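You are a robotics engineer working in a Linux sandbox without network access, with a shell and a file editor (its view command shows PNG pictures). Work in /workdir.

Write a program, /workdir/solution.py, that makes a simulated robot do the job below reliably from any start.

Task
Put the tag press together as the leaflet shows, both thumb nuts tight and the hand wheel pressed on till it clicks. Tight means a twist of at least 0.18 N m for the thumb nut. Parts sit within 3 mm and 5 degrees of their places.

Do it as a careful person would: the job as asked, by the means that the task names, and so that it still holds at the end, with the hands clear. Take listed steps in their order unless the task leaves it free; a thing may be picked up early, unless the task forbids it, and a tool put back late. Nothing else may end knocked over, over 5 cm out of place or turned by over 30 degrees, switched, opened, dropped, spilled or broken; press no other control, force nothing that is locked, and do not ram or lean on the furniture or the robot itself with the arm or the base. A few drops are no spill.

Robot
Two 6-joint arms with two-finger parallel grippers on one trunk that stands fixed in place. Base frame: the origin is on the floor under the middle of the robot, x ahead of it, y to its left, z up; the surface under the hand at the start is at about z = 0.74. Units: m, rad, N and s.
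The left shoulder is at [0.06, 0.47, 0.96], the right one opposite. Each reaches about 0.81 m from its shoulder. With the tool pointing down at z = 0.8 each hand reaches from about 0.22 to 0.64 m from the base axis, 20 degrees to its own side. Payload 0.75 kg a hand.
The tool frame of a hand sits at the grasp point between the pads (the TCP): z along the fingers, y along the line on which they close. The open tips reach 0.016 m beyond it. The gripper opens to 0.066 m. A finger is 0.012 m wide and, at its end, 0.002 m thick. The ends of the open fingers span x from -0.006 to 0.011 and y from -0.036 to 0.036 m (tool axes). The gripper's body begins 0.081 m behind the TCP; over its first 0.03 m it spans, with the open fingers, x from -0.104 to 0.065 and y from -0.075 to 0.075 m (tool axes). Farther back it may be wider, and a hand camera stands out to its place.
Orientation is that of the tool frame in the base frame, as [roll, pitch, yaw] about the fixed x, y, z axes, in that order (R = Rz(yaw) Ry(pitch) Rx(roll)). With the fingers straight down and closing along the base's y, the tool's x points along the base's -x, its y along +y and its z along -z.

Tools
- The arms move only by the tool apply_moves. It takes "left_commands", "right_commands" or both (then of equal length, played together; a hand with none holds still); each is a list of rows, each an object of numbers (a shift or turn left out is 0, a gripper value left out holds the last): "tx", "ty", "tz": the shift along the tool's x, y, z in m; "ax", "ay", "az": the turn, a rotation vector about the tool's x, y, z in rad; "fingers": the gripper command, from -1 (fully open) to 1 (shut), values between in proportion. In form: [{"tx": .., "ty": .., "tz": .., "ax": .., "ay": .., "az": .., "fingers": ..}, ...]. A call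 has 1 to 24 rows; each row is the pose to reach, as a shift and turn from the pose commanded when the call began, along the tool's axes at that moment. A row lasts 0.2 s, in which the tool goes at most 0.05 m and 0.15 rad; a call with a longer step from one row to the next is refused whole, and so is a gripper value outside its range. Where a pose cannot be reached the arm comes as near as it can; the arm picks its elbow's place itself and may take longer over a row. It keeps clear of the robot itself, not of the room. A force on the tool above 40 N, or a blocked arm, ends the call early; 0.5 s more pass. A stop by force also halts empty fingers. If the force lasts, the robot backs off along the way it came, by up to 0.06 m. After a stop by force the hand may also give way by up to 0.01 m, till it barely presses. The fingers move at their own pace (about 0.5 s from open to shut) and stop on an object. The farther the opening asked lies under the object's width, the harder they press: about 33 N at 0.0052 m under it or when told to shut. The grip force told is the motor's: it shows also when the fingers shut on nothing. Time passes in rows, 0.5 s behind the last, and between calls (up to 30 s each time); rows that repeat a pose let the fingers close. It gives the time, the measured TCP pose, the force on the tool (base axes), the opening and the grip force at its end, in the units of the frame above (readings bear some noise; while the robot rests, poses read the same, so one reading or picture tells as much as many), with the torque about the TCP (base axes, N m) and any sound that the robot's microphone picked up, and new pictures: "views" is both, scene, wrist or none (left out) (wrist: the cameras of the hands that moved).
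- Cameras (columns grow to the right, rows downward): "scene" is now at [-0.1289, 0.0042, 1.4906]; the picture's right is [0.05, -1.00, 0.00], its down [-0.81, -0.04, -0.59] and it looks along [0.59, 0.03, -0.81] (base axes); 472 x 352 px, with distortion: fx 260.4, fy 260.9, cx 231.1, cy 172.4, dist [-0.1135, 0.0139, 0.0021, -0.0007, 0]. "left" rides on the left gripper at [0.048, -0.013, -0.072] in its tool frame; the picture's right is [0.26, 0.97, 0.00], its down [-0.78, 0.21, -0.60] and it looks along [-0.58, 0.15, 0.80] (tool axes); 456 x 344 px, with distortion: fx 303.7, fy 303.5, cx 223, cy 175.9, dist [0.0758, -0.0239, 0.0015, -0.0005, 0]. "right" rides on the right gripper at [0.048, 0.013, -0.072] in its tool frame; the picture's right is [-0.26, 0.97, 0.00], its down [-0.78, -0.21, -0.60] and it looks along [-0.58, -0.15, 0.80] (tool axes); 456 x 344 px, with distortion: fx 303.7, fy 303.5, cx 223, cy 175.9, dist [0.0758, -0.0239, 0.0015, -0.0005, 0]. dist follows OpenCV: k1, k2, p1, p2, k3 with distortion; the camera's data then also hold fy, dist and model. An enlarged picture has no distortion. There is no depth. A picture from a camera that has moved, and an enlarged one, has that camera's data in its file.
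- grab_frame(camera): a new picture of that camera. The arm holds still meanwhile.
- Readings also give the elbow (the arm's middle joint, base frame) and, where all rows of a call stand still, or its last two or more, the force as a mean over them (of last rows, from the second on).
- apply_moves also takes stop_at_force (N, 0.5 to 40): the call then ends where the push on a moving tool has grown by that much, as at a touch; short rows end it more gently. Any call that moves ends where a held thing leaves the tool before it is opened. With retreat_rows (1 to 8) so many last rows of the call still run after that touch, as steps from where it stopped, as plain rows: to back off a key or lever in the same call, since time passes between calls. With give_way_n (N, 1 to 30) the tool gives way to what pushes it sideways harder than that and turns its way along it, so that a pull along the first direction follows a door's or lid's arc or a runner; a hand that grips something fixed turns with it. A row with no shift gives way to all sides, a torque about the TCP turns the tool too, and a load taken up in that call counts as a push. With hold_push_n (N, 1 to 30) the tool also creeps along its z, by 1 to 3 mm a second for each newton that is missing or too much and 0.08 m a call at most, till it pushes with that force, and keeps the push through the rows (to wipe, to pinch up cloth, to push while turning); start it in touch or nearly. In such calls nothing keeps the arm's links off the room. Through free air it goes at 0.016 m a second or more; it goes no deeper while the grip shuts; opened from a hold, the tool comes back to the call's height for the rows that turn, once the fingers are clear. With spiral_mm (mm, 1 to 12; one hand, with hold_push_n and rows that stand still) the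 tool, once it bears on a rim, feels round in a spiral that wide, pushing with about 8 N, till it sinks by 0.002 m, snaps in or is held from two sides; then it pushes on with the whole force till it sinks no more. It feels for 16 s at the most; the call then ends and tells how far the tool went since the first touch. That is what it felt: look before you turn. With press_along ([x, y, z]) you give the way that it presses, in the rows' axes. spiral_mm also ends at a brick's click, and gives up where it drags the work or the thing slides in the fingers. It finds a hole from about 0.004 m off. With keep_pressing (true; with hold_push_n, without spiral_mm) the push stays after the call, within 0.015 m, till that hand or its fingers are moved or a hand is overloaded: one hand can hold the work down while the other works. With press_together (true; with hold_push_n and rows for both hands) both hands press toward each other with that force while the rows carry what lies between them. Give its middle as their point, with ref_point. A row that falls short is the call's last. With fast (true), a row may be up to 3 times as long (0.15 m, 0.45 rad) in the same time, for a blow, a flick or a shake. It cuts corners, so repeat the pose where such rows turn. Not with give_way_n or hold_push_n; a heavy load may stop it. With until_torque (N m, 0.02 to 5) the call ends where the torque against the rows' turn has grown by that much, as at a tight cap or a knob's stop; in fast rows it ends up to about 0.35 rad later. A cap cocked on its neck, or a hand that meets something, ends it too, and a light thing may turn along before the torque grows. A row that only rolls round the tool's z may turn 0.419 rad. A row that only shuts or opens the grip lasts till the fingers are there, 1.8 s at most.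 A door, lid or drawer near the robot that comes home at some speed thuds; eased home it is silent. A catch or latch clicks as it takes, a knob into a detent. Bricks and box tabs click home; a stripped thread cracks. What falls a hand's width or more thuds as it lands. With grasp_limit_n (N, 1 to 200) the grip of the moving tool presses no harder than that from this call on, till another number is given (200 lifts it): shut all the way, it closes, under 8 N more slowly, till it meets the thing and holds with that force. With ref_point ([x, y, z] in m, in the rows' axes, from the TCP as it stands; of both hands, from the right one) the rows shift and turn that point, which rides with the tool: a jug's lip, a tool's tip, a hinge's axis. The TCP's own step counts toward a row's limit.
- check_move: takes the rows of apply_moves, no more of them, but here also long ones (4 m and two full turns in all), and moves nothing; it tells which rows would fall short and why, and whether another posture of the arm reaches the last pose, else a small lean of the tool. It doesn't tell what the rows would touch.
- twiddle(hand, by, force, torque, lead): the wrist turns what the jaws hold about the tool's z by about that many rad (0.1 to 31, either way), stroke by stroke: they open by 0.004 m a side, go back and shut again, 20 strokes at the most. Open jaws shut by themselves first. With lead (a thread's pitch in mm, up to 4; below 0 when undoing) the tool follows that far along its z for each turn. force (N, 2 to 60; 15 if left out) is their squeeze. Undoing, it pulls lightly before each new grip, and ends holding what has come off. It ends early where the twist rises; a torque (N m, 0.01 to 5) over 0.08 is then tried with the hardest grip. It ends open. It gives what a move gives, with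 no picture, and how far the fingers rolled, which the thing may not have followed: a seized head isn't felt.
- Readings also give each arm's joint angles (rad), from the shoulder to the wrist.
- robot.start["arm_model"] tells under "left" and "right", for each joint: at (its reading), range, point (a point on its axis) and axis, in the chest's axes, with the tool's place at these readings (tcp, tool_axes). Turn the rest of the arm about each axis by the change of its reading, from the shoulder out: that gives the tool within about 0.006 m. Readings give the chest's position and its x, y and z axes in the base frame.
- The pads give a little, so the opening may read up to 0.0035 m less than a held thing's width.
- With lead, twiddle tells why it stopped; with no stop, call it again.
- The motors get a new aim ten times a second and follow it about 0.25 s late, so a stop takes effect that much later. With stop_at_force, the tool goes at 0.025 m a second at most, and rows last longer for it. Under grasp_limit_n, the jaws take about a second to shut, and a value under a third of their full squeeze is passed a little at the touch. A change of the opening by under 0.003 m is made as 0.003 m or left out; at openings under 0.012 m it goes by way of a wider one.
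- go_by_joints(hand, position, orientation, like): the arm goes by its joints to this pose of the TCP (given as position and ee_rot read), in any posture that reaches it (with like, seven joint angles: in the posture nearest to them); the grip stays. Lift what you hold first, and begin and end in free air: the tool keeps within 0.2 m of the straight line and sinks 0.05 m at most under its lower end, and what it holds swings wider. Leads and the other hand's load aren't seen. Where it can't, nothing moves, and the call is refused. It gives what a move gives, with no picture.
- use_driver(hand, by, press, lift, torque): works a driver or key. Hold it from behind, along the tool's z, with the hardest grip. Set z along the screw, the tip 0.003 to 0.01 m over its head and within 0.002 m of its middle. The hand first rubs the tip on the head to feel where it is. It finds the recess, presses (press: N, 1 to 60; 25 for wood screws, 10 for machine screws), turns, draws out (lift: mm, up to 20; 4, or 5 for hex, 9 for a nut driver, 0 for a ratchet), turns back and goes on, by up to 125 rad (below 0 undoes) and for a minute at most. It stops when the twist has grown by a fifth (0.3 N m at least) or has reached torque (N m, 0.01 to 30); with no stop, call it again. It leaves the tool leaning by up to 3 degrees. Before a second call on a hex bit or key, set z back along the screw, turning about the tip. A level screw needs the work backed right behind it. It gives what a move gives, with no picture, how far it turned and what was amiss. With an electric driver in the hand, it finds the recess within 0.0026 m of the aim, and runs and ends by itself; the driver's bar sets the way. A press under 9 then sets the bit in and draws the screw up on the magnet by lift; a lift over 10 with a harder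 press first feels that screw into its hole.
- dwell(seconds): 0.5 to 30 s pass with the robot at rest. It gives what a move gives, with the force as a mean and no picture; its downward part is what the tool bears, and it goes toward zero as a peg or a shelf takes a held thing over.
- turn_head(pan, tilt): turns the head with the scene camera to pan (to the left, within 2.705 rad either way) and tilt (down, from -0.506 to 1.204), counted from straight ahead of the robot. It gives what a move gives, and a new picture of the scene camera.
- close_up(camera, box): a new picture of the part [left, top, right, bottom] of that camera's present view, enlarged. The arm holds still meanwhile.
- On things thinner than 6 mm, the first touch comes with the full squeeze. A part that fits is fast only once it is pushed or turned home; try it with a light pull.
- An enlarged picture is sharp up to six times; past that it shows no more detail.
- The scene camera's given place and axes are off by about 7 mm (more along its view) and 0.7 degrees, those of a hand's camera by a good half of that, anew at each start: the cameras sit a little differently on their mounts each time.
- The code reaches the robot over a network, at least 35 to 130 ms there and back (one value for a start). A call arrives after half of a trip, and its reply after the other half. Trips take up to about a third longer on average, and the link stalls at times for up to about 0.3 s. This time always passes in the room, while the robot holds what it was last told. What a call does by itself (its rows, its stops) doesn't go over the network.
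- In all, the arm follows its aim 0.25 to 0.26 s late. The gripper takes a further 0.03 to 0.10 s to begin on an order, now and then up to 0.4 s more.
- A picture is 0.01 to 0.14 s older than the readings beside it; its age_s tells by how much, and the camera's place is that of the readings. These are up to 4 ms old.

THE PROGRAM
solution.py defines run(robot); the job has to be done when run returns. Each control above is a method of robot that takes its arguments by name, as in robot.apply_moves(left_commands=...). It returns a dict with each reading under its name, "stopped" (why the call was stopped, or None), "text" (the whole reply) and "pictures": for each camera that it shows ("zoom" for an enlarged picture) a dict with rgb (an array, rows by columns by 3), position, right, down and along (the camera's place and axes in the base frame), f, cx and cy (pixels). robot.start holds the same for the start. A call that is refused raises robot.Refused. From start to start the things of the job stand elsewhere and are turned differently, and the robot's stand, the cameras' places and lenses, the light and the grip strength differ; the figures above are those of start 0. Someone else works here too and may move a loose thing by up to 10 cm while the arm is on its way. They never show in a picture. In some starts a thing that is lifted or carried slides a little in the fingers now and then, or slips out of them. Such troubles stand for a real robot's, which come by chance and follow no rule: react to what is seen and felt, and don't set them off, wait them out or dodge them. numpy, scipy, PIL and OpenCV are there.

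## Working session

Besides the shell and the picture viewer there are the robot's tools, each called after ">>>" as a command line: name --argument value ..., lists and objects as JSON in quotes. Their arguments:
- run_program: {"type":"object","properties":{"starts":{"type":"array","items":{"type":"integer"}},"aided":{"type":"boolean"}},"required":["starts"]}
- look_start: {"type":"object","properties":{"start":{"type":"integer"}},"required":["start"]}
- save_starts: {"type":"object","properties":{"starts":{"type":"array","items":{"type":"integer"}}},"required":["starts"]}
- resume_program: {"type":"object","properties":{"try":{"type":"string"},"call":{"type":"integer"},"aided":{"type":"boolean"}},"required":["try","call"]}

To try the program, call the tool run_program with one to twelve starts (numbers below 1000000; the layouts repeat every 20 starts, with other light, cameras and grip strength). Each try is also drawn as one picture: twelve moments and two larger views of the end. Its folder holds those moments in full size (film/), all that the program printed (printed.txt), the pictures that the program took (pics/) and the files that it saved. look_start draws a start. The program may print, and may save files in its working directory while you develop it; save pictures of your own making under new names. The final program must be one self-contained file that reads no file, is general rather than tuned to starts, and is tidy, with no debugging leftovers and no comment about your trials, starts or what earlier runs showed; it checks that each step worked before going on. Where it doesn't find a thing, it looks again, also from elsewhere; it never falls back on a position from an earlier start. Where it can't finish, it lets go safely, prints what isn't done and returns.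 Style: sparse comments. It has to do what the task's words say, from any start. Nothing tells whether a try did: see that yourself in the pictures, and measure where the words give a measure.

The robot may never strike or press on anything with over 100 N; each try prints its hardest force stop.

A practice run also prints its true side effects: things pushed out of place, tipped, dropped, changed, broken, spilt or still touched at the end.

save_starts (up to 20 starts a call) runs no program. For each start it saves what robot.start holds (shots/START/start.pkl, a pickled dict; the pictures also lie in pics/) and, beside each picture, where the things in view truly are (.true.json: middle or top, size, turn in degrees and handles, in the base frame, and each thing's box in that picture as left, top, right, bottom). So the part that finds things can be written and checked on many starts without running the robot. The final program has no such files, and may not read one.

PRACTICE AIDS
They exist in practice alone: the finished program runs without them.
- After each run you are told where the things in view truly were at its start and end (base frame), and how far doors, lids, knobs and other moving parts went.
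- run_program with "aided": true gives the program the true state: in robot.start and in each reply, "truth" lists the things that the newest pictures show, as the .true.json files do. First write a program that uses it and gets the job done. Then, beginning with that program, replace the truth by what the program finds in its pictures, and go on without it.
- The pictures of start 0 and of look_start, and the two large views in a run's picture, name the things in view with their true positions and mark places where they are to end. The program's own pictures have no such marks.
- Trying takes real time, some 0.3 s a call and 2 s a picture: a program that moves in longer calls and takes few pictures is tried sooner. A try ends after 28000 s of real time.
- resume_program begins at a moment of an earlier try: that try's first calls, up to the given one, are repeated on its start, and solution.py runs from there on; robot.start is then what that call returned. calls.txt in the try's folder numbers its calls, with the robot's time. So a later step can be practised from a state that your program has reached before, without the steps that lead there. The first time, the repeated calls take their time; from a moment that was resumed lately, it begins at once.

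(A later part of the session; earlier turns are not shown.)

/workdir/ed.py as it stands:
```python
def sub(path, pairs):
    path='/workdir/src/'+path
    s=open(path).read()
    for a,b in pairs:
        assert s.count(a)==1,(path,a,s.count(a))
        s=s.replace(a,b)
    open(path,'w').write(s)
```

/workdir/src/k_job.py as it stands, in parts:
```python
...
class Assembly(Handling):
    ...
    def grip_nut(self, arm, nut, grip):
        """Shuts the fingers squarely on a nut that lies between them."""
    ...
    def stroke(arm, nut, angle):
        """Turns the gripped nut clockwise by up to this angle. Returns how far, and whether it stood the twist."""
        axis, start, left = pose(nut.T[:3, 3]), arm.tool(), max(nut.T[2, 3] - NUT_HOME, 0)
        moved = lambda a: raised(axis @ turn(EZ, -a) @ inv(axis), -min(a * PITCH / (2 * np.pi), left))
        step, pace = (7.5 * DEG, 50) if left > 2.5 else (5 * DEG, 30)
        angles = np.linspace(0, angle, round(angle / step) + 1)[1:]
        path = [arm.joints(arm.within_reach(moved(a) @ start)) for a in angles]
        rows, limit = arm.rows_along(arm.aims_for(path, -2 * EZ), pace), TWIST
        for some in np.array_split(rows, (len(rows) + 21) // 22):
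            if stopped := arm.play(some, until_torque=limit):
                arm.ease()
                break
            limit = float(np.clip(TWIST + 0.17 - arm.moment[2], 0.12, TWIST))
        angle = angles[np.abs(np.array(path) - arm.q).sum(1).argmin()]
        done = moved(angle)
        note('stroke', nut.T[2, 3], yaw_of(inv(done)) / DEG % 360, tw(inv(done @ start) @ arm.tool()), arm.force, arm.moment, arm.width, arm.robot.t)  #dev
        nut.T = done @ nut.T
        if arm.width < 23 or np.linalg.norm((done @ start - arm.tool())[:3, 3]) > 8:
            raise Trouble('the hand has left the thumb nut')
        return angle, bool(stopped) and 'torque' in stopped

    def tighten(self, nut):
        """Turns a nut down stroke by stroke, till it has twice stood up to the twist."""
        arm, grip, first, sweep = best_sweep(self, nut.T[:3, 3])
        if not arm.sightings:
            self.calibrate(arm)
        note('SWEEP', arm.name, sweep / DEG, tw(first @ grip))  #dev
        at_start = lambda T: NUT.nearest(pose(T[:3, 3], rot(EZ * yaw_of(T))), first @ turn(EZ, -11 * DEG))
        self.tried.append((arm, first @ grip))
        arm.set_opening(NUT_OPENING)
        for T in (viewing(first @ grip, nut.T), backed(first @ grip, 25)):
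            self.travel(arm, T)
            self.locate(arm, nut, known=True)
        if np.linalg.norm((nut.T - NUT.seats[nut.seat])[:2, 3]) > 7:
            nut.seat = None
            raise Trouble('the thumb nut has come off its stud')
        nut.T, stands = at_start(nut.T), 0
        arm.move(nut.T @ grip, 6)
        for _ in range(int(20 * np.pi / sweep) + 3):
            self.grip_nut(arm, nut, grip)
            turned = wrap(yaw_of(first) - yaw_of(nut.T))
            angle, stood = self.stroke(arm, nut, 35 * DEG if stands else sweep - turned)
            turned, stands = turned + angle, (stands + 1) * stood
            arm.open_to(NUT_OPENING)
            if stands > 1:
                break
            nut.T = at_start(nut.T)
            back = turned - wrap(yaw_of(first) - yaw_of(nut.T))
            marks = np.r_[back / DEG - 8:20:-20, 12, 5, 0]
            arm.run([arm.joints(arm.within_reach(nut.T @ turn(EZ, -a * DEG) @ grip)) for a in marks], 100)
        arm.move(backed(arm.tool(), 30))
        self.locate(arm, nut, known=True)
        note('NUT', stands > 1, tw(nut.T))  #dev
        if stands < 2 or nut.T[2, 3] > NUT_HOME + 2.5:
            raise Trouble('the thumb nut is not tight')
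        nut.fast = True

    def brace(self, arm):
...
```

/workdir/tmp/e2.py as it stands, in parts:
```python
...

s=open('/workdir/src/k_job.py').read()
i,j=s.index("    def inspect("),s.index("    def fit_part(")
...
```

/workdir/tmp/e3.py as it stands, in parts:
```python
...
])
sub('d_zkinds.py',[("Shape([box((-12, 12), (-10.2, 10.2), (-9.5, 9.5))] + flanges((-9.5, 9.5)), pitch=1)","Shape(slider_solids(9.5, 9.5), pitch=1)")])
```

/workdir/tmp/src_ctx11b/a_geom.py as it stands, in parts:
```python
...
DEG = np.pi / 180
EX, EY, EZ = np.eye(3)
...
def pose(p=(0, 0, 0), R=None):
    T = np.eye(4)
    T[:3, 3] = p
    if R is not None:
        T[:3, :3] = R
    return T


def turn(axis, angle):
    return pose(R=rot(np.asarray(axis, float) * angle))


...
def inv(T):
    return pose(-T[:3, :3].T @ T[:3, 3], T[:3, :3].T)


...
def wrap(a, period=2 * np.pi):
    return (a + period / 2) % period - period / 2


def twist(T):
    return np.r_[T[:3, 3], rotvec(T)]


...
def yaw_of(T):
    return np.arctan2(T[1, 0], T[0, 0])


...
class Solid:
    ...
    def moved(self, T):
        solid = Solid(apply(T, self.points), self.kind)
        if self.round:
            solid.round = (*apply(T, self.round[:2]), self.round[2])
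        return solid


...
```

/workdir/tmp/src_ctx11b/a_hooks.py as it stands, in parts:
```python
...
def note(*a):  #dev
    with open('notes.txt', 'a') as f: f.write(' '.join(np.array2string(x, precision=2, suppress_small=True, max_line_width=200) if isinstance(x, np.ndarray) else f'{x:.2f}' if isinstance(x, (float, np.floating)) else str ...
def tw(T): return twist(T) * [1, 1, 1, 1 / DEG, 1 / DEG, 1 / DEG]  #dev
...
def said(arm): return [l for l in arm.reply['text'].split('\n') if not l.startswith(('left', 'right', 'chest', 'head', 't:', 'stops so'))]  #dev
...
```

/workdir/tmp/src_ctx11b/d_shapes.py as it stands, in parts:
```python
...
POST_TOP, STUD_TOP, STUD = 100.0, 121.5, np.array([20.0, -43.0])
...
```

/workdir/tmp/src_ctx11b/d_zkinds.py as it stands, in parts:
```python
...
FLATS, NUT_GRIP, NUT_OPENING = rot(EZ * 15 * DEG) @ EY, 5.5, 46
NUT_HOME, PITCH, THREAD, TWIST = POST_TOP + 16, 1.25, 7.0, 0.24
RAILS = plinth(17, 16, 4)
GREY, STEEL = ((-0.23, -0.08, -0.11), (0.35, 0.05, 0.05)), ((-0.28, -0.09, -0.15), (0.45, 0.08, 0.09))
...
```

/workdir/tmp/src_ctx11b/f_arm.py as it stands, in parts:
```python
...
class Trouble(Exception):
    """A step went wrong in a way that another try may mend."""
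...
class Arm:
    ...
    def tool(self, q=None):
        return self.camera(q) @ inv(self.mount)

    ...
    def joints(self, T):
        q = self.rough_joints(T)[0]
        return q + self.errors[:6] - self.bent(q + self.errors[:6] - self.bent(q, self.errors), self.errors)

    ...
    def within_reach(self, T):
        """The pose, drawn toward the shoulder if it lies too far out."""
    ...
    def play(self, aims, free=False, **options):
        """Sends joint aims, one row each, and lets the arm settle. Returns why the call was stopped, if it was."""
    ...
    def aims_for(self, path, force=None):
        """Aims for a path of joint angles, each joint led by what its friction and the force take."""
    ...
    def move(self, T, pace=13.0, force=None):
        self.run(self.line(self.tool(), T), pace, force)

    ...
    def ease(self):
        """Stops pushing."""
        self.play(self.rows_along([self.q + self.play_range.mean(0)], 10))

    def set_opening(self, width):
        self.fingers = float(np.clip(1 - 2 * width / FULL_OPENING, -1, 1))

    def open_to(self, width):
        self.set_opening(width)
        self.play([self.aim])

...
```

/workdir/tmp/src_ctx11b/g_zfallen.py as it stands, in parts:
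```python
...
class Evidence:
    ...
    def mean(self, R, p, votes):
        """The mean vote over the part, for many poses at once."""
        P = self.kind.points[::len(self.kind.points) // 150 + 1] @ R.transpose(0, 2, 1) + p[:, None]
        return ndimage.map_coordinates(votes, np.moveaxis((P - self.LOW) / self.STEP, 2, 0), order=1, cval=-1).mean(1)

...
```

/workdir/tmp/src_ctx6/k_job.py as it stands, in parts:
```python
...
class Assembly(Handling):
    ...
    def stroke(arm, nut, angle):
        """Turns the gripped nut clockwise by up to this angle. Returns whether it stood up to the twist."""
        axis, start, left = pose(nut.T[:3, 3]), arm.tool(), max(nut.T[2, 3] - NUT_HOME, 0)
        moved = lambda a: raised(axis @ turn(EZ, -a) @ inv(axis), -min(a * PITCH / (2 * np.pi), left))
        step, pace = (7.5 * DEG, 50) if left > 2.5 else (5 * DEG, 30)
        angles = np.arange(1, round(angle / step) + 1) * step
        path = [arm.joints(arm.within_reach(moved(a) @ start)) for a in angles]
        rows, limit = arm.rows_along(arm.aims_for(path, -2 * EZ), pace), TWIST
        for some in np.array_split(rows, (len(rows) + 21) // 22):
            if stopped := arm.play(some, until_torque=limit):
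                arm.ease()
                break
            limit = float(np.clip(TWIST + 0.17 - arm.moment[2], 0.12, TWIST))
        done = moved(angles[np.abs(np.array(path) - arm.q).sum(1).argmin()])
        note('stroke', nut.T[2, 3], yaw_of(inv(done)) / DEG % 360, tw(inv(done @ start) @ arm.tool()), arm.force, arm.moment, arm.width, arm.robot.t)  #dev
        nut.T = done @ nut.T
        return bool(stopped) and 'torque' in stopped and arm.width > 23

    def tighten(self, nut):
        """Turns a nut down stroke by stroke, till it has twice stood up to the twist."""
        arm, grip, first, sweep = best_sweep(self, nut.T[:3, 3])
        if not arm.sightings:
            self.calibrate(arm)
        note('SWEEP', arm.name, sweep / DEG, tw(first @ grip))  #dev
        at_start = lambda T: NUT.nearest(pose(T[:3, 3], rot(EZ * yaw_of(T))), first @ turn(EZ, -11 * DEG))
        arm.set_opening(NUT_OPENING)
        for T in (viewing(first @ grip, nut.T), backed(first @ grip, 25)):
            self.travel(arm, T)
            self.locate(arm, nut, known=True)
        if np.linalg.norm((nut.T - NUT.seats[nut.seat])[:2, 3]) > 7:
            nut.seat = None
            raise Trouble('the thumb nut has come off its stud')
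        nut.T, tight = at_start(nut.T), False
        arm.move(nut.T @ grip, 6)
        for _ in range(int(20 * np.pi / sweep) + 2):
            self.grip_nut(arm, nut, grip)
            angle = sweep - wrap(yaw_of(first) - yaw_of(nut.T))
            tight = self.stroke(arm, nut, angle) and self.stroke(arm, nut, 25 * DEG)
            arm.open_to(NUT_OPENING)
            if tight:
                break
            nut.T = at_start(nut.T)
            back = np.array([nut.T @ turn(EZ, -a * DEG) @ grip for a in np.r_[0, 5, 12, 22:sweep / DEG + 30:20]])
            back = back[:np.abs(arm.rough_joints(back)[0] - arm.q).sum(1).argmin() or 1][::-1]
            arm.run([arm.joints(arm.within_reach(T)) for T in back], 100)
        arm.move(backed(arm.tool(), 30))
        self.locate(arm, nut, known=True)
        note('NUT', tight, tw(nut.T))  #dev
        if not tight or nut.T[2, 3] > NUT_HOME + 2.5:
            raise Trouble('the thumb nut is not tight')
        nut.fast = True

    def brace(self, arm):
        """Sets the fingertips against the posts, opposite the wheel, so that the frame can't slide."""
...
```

```bash
cd /workdir
python3 - <<'E'
from ed import sub
sub('d_zkinds.py', [("NUT_HOME, PITCH, THREAD, TWIST = POST_TOP + 16, 1.25, 7.0, 0.24\n",
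"NUT_HOME, PITCH, THREAD = POST_TOP + 16, 1.25, 7.0\nTWIST, FIRM_TWIST = 0.24, 0.31\n")])
sub('k_job.py', [
('''Turns the gripped nut clockwise by up to this angle. Returns how far, and whether it stood the twist."""''',
 '''Turns the gripped nut clockwise by up to this angle. Returns whether it came to a stand."""'''),
("""        angle = angles[np.abs(np.array(path) - arm.q).sum(1).argmin()]
        done = moved(angle)
""", """        done = moved(angles[np.abs(np.array(path) - arm.q).sum(1).argmin()])
"""),
("""        return angle, bool(stopped) and 'torque' in stopped

    def tighten(self, nut):
        \"\"\"Turns a nut down stroke by stroke, till it has twice stood up to the twist.\"\"\"
""", """        return bool(stopped) and 'torque' in stopped

    @staticmethod
    def twists(arm, nut, steps):
        \"\"\"Turns the hand clockwise round the nut in small steps, and gives the steady twist after each.\"\"\"
        axis, start = pose(nut.T[:3, 3]), arm.tool()
        poses = [axis @ turn(EZ, -3 * DEG * (k + 1)) @ inv(axis) @ start for k in range(steps)]
        for aim in arm.aims_for([arm.joints(arm.within_reach(T)) for T in poses], -EZ):
            if arm.play([aim]):
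                raise Trouble('the hand was stopped at the thumb nut')
            yield arm.moment[2]

    def pull_tight(self, arm, nut, grip):
        \"\"\"Turns a seated nut on till it is firm. Returns the twist that it took, less the arm's own friction.\"\"\"
        friction = np.mean(list(self.twists(arm, nut, 4))[1:])
        arm.move(nut.T @ grip, 5)
        self.grip_nut(arm, nut, grip)
        start, felt, most = arm.tool(), [friction], 0
        for reading in self.twists(arm, nut, 12):
            felt.append(reading)
            most = max(most, np.mean(felt[-2:]) - friction)
            if most > FIRM_TWIST:
                break
        note('pull', most, np.array(felt), tw(arm.tool() @ inv(start))[5], arm.width, arm.force, said(arm))  #dev
        nut.T = nut.T @ turn(EZ, yaw_of(arm.tool() @ inv(start)))
        arm.ease()
        return most

    def tighten(self, nut):
        \"\"\"Runs a nut down stroke by stroke, and pulls it tight.\"\"\"
"""),
("""        self.tried.append((arm, first @ grip))
        arm.set_opening(NUT_OPENING)
""", """        turned = lambda T: wrap(yaw_of(first) - yaw_of(T) - 160 * DEG) + 160 * DEG
        self.tried.append((arm, first @ grip))
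        arm.set_opening(NUT_OPENING)
"""),
("""        nut.T, stands = at_start(nut.T), 0
        arm.move(nut.T @ grip, 6)
        for _ in range(int(20 * np.pi / sweep) + 3):
            self.grip_nut(arm, nut, grip)
            turned = wrap(yaw_of(first) - yaw_of(nut.T))
            angle, stood = self.stroke(arm, nut, 35 * DEG if stands else sweep - turned)
            turned, stands = turned + angle, (stands + 1) * stood
            arm.open_to(NUT_OPENING)
            if stands > 1:
                break
            nut.T = at_start(nut.T)
            back = turned - wrap(yaw_of(first) - yaw_of(nut.T))
            marks = np.r_[back / DEG - 8:20:-20, 12, 5, 0]
""", """        nut.T, down, pulls = at_start(nut.T), False, [0]
        arm.move(nut.T @ grip, 6)
        for _ in range(int(20 * np.pi / sweep) + 5):
            if down:
                pulls.append(self.pull_tight(arm, nut, grip))
                down = pulls[-1] > 0.08
            else:
                self.grip_nut(arm, nut, grip)
                down = self.stroke(arm, nut, sweep - turned(nut.T))
            arm.open_to(NUT_OPENING)
            # a weak grip slips before the nut is firm
            if tight := pulls[-1] > FIRM_TWIST or min(pulls[-2:]) > TWIST:
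                break
            back, nut.T = turned(nut.T) - turned(at_start(nut.T)), at_start(nut.T)
            marks = np.r_[back / DEG - 8:20:-20, 12, 5, 0]
"""),
("note('NUT', stands > 1, tw(nut.T))", "note('NUT', tight, tw(nut.T))"),
("        if stands < 2 or nut.T[2, 3] > NUT_HOME + 2.5:\n            raise Trouble('the thumb nut is not tight')\n        nut.fast = True\n",
 "        if not tight or nut.T[2, 3] > NUT_HOME + 2.5:\n            raise Trouble('the thumb nut is not tight')\n        print(f'A thumb nut is tight, at {pulls[-1]:.2f} N m.')\n        nut.fast = True\n"),
])
E
grep -n "def yaw_of" -A3 src/a_geom.py; grep -n "def wrap" -A3 src/a_geom.py; grep -h "^GRASP" runs/053_*/notes.txt runs/049_*/notes.txt | awk '{print int($NF)}' | sort -n | uniq -c; ./build.sh
```

```text
78:def yaw_of(T):
79-    return np.arctan2(T[1, 0], T[0, 0])
80-
81-
57:def wrap(a, period=2 * np.pi):
58-    return (a + period / 2) % period - period / 2
59-
60-
      1 18
      1 20
      5 26
      7 27
      2 29
     15 30
      6 31
     79 32
    103 33
```

View /workdir/runs/050_start44/film.png

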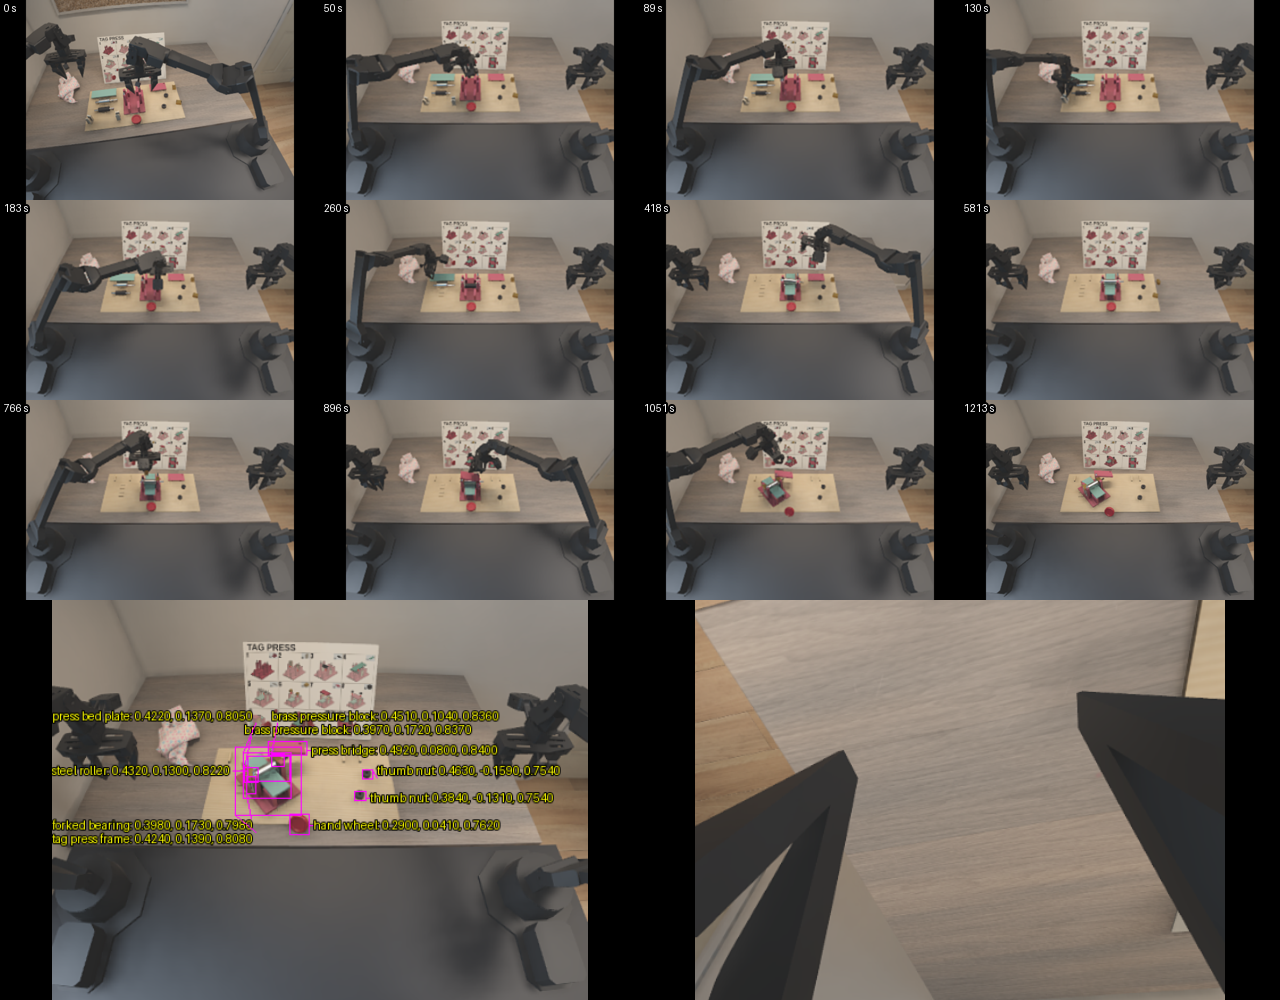

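```bash
cd /workdir && for d in runs/053_* runs/049_* runs/048_* runs/033_*; do echo -n "$d $(grep -h '^GRASP' $d/notes.txt | awk '{print $NF}' | sort -n | tail -1); "; done; echo
```

```text
runs/053_start55 33.50; runs/053_start59 33.30; runs/053_start60 33.60; runs/053_start61 33.70; runs/053_start63 31.60; runs/053_start66 33.70; runs/053_start67 33.40; runs/053_start73 33.90; runs/053_start77 33.70; runs/053_start78 33.70; runs/049_start41 33.40; runs/049_start44 33.40; runs/049_start48 33.40; runs/049_start49 33.50; runs/049_start50 30.60; runs/049_start51 27.50; runs/049_start52 33.40; runs/049_start54 33.50; runs/048_start40 28.40; runs/048_start43 32.70; runs/048_start45 33.40; runs/048_start46 29.50; runs/048_start47 26.30; runs/048_start56 33.40; runs/048_start57 33.50; runs/048_start62 33.40; runs/033_start21 33.50; runs/033_start24 33.40; runs/033_start29 33.30; runs/033_start31 33.30; runs/033_start32 32.30; runs/033_start34 33.50; runs/033_start35 33.60; runs/033_start42 33.40; 
```

>>> run_program --starts '[47,51,78,66,45,40]'

```text
start 47: the program ran to its end; ended at 1606 s after 871 calls; force stops 0; side effects: none; picture: runs/055_start47/film.png
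truly, at the start (base frame, m): forked bearing middle [0.383, 0.186, 0.772], turned -117.0 degrees; brass pressure block middle [0.527, -0.254, 0.752], turned 48.0 degrees; forked bearing middle [0.395, 0.225, 0.772], turned -90.0 degrees; brass pressure block middle [0.346, -0.019, 0.755], turned -89.0 degrees; black roller middle [0.465, 0.215, 0.76], turned 0.0 degrees; steel roller middle [0.525, 0.205, 0.76], turned 1.0 degrees; press bed plate middle [0.59, 0.222, 0.76], turned 0.0 degrees; press bridge middle [0.588, -0.12, 0.76], turned -90.0 degrees; thumb nut middle [0.37, 0.04, 0.754], turned 66.0 degrees; thumb nut middle [0.59, -0.21, 0.754], turned -89.0 degrees; hand wheel middle [0.446, -0.199, 0.76], turned 58.0 degrees; tag press frame middle [0.5, 0.04, 0.807], turned -90.0 degrees; tag press board middle [0.49, 0.04, 0.748], turned -90.0 degrees
truly, at the end (base frame, m): forked bearing middle [0.492, -0.005, 0.796], turned 86.0 degrees; brass pressure block middle [0.491, -0.005, 0.835], turned -94.0 degrees; forked bearing middle [0.497, 0.081, 0.796], turned -94.0 degrees; brass pressure block middle [0.497, 0.081, 0.835], turned -94.0 degrees; black roller middle [0.495, 0.038, 0.785], turned -4.0 degrees; steel roller middle [0.494, 0.028, 0.821], turned 176.0 degrees; press bed plate middle [0.495, 0.037, 0.803], turned 86.0 degrees; press bridge middle [0.495, 0.039, 0.85], turned -94.0 degrees; thumb nut middle [0.477, 0.082, 0.862], turned 24.0 degrees; thumb nut middle [0.511, -0.006, 0.862], turned -59.0 degrees; hand wheel middle [0.489, -0.039, 0.821], turned 176.0 degrees
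A thumb nut is tight, at 0.35 N m.
A thumb nut is tight, at 0.30 N m.
The press is assembled.

start 51: the program ran to its end; ended at 1366 s after 696 calls; force stops 0; side effects: none; picture: runs/055_start51/film.png
truly, at the start (base frame, m): forked bearing middle [0.357, 0.156, 0.772], turned 149.0 degrees; brass pressure block middle [0.315, -0.036, 0.755], turned -46.0 degrees; forked bearing middle [0.339, 0.268, 0.772], turned -119.0 degrees; brass pressure block middle [0.307, 0.18, 0.755], turned -9.0 degrees; black roller middle [0.415, 0.215, 0.76], turned -1.0 degrees; steel roller middle [0.475, 0.204, 0.76], turned 1.0 degrees; press bed plate middle [0.54, 0.222, 0.76], turned 0.0 degrees; press bridge middle [0.538, -0.12, 0.76], turned -90.0 degrees; thumb nut middle [0.341, -0.096, 0.754], turned -146.0 degrees; thumb nut middle [0.423, -0.094, 0.754], turned 25.0 degrees; hand wheel middle [0.337, -0.238, 0.76], turned 120.0 degrees; tag press frame middle [0.45, 0.04, 0.807], turned -90.0 degrees; tag press board middle [0.44, 0.04, 0.748], turned -90.0 degrees; tag press leaflet middle [0.735, 0.047, 0.873], turned -83.0 degrees; tea towel middle [0.643, 0.477, 0.762], its own corners [[0.779, 0.491, 0.741], [0.659, 0.539, 0.741], [0.516, 0.393, 0.741], [0.623, 0.53, 0.77]], 20% lying open
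truly, at the end (base frame, m): forked bearing middle [0.453, 0.079, 0.796], turned -92.0 degrees; brass pressure block middle [0.453, 0.079, 0.835], turned 88.0 degrees; forked bearing middle [0.451, -0.008, 0.796], turned 88.0 degrees; brass pressure block middle [0.45, -0.007, 0.835], turned -92.0 degrees; black roller middle [0.452, 0.036, 0.785], turned -2.0 degrees; steel roller middle [0.452, 0.026, 0.821], turned -1.0 degrees; press bed plate middle [0.452, 0.035, 0.803], turned 88.0 degrees; press bridge middle [0.451, 0.036, 0.85], turned -92.0 degrees; thumb nut middle [0.433, 0.079, 0.862], turned -157.0 degrees; thumb nut middle [0.47, -0.008, 0.862], turned -95.0 degrees; hand wheel middle [0.45, -0.042, 0.821], turned 178.0 degrees; tea towel middle [0.643, 0.477, 0.762], its own corners [[0.779, 0.491, 0.741], [0.659, 0.539, 0.741], [0.516, 0.393, 0.741], [0.623, 0.53, 0.77]], 20% lying open
A thumb nut is tight, at 0.31 N m.
A thumb nut is tight, at 0.40 N m.
The press is assembled.

start 78: the program ran to its end; ended at 1542 s after 856 calls; force stops 0; side effects: none; picture: runs/055_start78/film.png
truly, at the start (base frame, m): forked bearing middle [0.399, 0.052, 0.772], turned 8.0 degrees; brass pressure block middle [0.435, -0.38, 0.749], turned -168.0 degrees; forked bearing middle [0.406, 0.187, 0.772], turned -98.0 degrees; brass pressure block middle [0.363, -0.113, 0.755], turned -4.0 degrees; black roller middle [0.465, 0.115, 0.76], turned -1.0 degrees; steel roller middle [0.525, 0.104, 0.76], turned 1.0 degrees; press bed plate middle [0.59, 0.122, 0.76], turned 0.0 degrees; press bridge middle [0.588, -0.22, 0.76], turned -90.0 degrees; thumb nut middle [0.369, -0.23, 0.754], turned 52.0 degrees; thumb nut middle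 [0.425, -0.257, 0.754], turned -106.0 degrees; hand wheel middle [0.559, -0.339, 0.76], turned 27.0 degrees; tag press frame middle [0.5, -0.06, 0.807], turned -90.0 degrees; tag press board middle [0.49, -0.06, 0.748], turned -90.0 degrees; tea towel middle [0.693, 0.377, 0.762], its own corners [[0.829, 0.391, 0.741], [0.709, 0.439, 0.741], [0.566, 0.293, 0.741], [0.673, 0.43, 0.77]], 20% lying open
truly, at the end (base frame, m): forked bearing middle [0.5, -0.103, 0.796], turned -91.0 degrees; brass pressure block middle [0.502, -0.016, 0.835], turned 88.0 degrees; forked bearing middle [0.502, -0.016, 0.796], turned -91.0 degrees; brass pressure block middle [0.5, -0.102, 0.835], turned -91.0 degrees; black roller middle [0.501, -0.06, 0.785], turned -1.0 degrees; steel roller middle [0.501, -0.069, 0.821], turned -1.0 degrees; press bed plate middle [0.501, -0.059, 0.803], turned 89.0 degrees; press bridge middle [0.5, -0.059, 0.85], turned -91.0 degrees; thumb nut middle [0.482, -0.016, 0.862], turned -24.0 degrees; thumb nut middle [0.52, -0.103, 0.862], turned -47.0 degrees; hand wheel middle [0.5, -0.137, 0.821], turned 179.0 degrees
A thumb nut is tight, at 0.35 N m.
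A thumb nut is tight, at 0.36 N m.
The press is assembled.

start 66: the program ran to its end; ended at 1661 s after 873 calls; force stops 0; side effects: none; picture: runs/055_start66/film.png
truly, at the start (base frame, m): forked bearing middle [0.395, 0.115, 0.772], turned -90.0 degrees; brass pressure block middle [0.363, -0.023, 0.755], turned 87.0 degrees; forked bearing middle [0.382, 0.057, 0.772], turned 178.0 degrees; brass pressure block middle [0.368, -0.24, 0.755], turned -160.0 degrees; black roller middle [0.465, 0.165, 0.76], turned 0.0 degrees; steel roller middle [0.525, 0.154, 0.76], turned 1.0 degrees; press bed plate middle [0.59, 0.172, 0.76], turned 0.0 degrees; press bridge middle [0.588, -0.17, 0.76], turned -90.0 degrees; thumb nut middle [0.533, -0.281, 0.754], turned 18.0 degrees; thumb nut middle [0.459, -0.264, 0.754], turned 28.0 degrees; hand wheel middle [0.506, -0.194, 0.76], turned -16.0 degrees; tag press frame middle [0.5, -0.01, 0.807], turned -90.0 degrees; tag press board middle [0.49, -0.01, 0.748], turned -90.0 degrees
truly, at the end (base frame, m): forked bearing middle [0.502, 0.027, 0.796], turned -91.0 degrees; brass pressure block middle [0.502, 0.027, 0.835], turned 89.0 degrees; forked bearing middle [0.501, -0.059, 0.796], turned 89.0 degrees; black roller middle [0.501, -0.017, 0.785], turned -1.0 degrees; steel roller middle [0.501, -0.026, 0.821], turned -1.0 degrees; press bed plate middle [0.503, -0.016, 0.803], turned 89.0 degrees; press bridge middle [0.5, -0.017, 0.85], turned -91.0 degrees; thumb nut middle [0.482, 0.027, 0.862], turned 47.0 degrees; thumb nut middle [0.52, -0.06, 0.862], turned -90.0 degrees; hand wheel middle [0.5, -0.094, 0.821], turned 179.0 degrees
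A thumb nut is tight, at 0.39 N m.
A thumb nut is tight, at 0.39 N m.
The press is assembled.

start 45: the program ran to its end; ended at 1260 s after 680 calls; force stops 0; side effects: none; picture: runs/055_start45/film.png
truly, at the start (base frame, m): forked bearing middle [0.295, 0.165, 0.772], turned -90.0 degrees; brass pressure block middle [0.283, -0.211, 0.755], turned -2.0 degrees; forked bearing middle [0.295, 0.225, 0.772], turned -90.0 degrees; brass pressure block middle [0.328, -0.097, 0.755], turned 156.0 degrees; black roller middle [0.365, 0.215, 0.76], turned 0.0 degrees; steel roller middle [0.425, 0.204, 0.76], turned 1.0 degrees; press bed plate middle [0.49, 0.222, 0.76], turned 0.0 degrees; press bridge middle [0.488, -0.12, 0.76], turned -90.0 degrees; thumb nut middle [0.266, 0.039, 0.754], turned 17.0 degrees; thumb nut middle [0.375, -0.11, 0.754], turned 21.0 degrees; hand wheel middle [0.388, -0.201, 0.76], turned 91.0 degrees; tag press frame middle [0.4, 0.04, 0.807], turned -90.0 degrees; tag press board middle [0.39, 0.04, 0.748], turned -90.0 degrees; tag press leaflet middle [0.671, 0.042, 0.873], turned -93.0 degrees; tea towel middle [0.593, 0.477, 0.762], its own corners [[0.729, 0.491, 0.741], [0.609, 0.539, 0.741], [0.466, 0.393, 0.741], [0.573, 0.53, 0.77]], 20% lying open
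truly, at the end (base frame, m): forked bearing middle [0.4, 0.084, 0.796], turned 90.0 degrees; brass pressure block middle [0.399, -0.003, 0.835], turned 89.0 degrees; forked bearing middle [0.4, -0.003, 0.796], turned 90.0 degrees; brass pressure block middle [0.4, 0.083, 0.835], turned -90.0 degrees; black roller middle [0.4, 0.04, 0.785], turned 0.0 degrees; steel roller middle [0.4, 0.031, 0.821], turned 173.0 degrees; press bed plate middle [0.401, 0.04, 0.803], turned 90.0 degrees; press bridge middle [0.399, 0.041, 0.85], turned -90.0 degrees; thumb nut middle [0.38, 0.083, 0.862], turned -33.0 degrees; thumb nut middle [0.419, -0.003, 0.862], turned -60.0 degrees; hand wheel middle [0.4, -0.037, 0.821], turned -1.0 degrees; tea towel middle [0.593, 0.477, 0.762], its own corners [[0.729, 0.491, 0.741], [0.609, 0.539, 0.741], [0.466, 0.393, 0.741], [0.573, 0.53, 0.77]], 20% lying open
A thumb nut is tight, at 0.32 N m.
A thumb nut is tight, at 0.42 N m.
The press is assembled.

start 40: the program ran to its end; ended at 1577 s after 817 calls; force stops 0; side effects: none; picture: runs/055_start40/film.png
truly, at the start (base frame, m): forked bearing middle [0.394, 0.287, 0.772], turned 124.0 degrees; brass pressure block middle [0.433, -0.159, 0.755], turned 166.0 degrees; forked bearing middle [0.381, 0.34, 0.772], turned 156.0 degrees; brass pressure block middle [0.523, -0.019, 0.755], turned 99.0 degrees; black roller middle [0.465, 0.265, 0.76], turned 0.0 degrees; steel roller middle [0.525, 0.254, 0.76], turned 1.0 degrees; press bed plate middle [0.59, 0.272, 0.76], turned 0.0 degrees; press bridge middle [0.588, -0.07, 0.76], turned -90.0 degrees; thumb nut middle [0.449, -0.091, 0.754], turned -21.0 degrees; thumb nut middle [0.347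, 0.158, 0.754], turned -158.0 degrees; hand wheel middle [0.533, -0.21, 0.757], turned 148.0 degrees; tag press frame middle [0.5, 0.09, 0.807], turned -90.0 degrees; tag press board middle [0.49, 0.09, 0.748], turned -90.0 degrees
truly, at the end (base frame, m): forked bearing middle [0.498, 0.046, 0.796], turned -92.0 degrees; brass pressure block middle [0.497, 0.046, 0.835], turned 88.0 degrees; forked bearing middle [0.501, 0.132, 0.796], turned -92.0 degrees; brass pressure block middle [0.5, 0.132, 0.835], turned -92.0 degrees; black roller middle [0.499, 0.089, 0.785], turned -2.0 degrees; steel roller middle [0.498, 0.079, 0.821], turned -2.0 degrees; press bed plate middle [0.499, 0.089, 0.803], turned 88.0 degrees; press bridge middle [0.498, 0.088, 0.85], turned -92.0 degrees; thumb nut middle [0.517, 0.045, 0.862], turned 28.0 degrees; thumb nut middle [0.48, 0.133, 0.862], turned -44.0 degrees; hand wheel middle [0.496, 0.012, 0.821], turned 178.0 degrees
Trying again: the black roller has slid in the fingers
A thumb nut is tight, at 0.33 N m.
A thumb nut is tight, at 0.32 N m.
The press is assembled.
```

```bash
cd /workdir; for d in runs/055_*; do echo $d; grep -h "^pull\|TROUBLE\|^SWEEP" $d/notes.txt | cut -c1-170; grep -h "^stroke\|_nut\]" $d/notes.txt | awk '/stroke/{printf "%d ", n; n=0; next} {n++} END{print ""}'; done
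```

```text
runs/055_start40
TROUBLE the black roller has slid in the fingers 
SWEEP left 300.00 [-21.23  45.63 136.5  151.81 -96.71   0.  ]
pull 0.33 [0.1  0.43 0.42] -5.39 26.90 [-7.89  6.14 -0.06] []
SWEEP left 120.00 [ 17.86 -43.57 136.72 -18.95 143.94   5.98]
pull 0.32 [0.08 0.41 0.35 0.31 0.26 0.25 0.12 0.38 0.42] -23.33 25.80 [  7.18 -10.49  -1.86] []
1 1 2 1 2 1 1 1 2 2 2 2 2 2 2 3 2 2 3 2 3 2 2 2 3 2 2 
runs/055_start45
SWEEP right 180.00 [  18.2   -41.74  136.72 -170.09   53.63    7.43]
pull 0.32 [0.08 0.2  0.25 0.19 0.21 0.33 0.37 0.43] -20.25 25.80 [12.   16.19  0.75] []
SWEEP left 300.00 [ -20.25   45.89  136.5   132.71 -121.61    0.  ]
pull 0.42 [0.11 0.3  0.27 0.18 0.32 0.48 0.59] -17.24 25.80 [-5.57  5.68  3.28] []
5 3 3 5 2 2 1 1 4 2 1 2 2 2 1 1 1 1 1 1 1 
runs/055_start47
SWEEP left 300.00 [ -20.75   45.8   136.5   142.8  -109.58    0.  ]
pull 0.35 [0.09 0.3  0.25 0.24 0.17 0.35 0.52] -17.31 25.90 [-7.18  5.92  2.27] []
SWEEP left 90.00 [ 17.09 -42.75 136.49   6.11 139.89  -2.22]
pull 0.30 [0.13 0.35 0.5  0.36 0.36 0.44 0.35 0.4  0.35 0.31 0.39 0.28 0.25] -36.09 26.80 [ 10.07 -11.78  -2.99] []
pull 0.30 [0.11 0.28 0.29 0.42 0.37 0.39 0.4  0.42 0.33 0.04 0.3  0.21 0.13] -36.40 25.70 [ 14.49 -18.04  -1.99] []
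3 1 1 1 1 2 1 2 4 3 2 1 1 2 2 4 2 2 1 2 2 2 1 2 3 4 2 2 4 2 2 3 2 
runs/055_start51
SWEEP right 120.00 [  20.63  -44.35  136.88 -134.92   85.96   36.15]
pull 0.31 [0.11 0.39 0.36 0.44 0.4 ] -11.12 26.70 [12.73  9.63 -0.04] []
SWEEP left 300.00 [ -20.75   45.8   136.5   142.8  -109.58    0.  ]
pull 0.40 [0.1  0.32 0.29 0.3  0.26 0.12 0.33 0.43 0.57] -23.04 26.00 [-3.66  2.9   3.01] []
1 2 4 1 2 1 2 1 1 1 2 2 1 1 2 4 3 2 5 3 1 2 1 2 1 1 1 
runs/055_start66
SWEEP right 120.00 [  20.39  -44.44  136.88 -125.61   96.39   33.66]
pull 0.39 [0.13 0.35 0.25 0.27 0.26 0.42 0.45 0.59] -19.90 25.90 [12.86  8.13  0.08] []
SWEEP left 120.00 [-21.44  42.61 136.88 -19.6  148.89   5.25]
pull 0.39 [0.15 0.39 0.49 0.6 ] -8.26 26.30 [  9.81 -14.54  -1.31] []
3 3 3 1 3 1 1 1 2 1 2 3 2 2 1 2 1 2 3 2 2 2 2 3 3 2 2 3 1 2 1 2 3 2 3 3 2 2 
runs/055_start78
SWEEP right 120.00 [  20.    -43.01  137.01 -121.75  111.56   21.47]
pull 0.35 [0.09 0.46 0.43] -5.53 26.40 [14.14  8.29 -1.26] []
SWEEP right 120.00 [ -19.43   40.86  136.72 -122.3    93.84   38.56]
pull 0.36 [0.09 0.37 0.42 0.48] -8.17 25.80 [12.78 10.32 -2.09] []
2 2 1 3 2 2 2 1 2 3 1 2 2 2 2 2 2 2 2 3 2 2 1 2 2 2 2 2 3 1 3 2 3 3 3 3 2 2 
```

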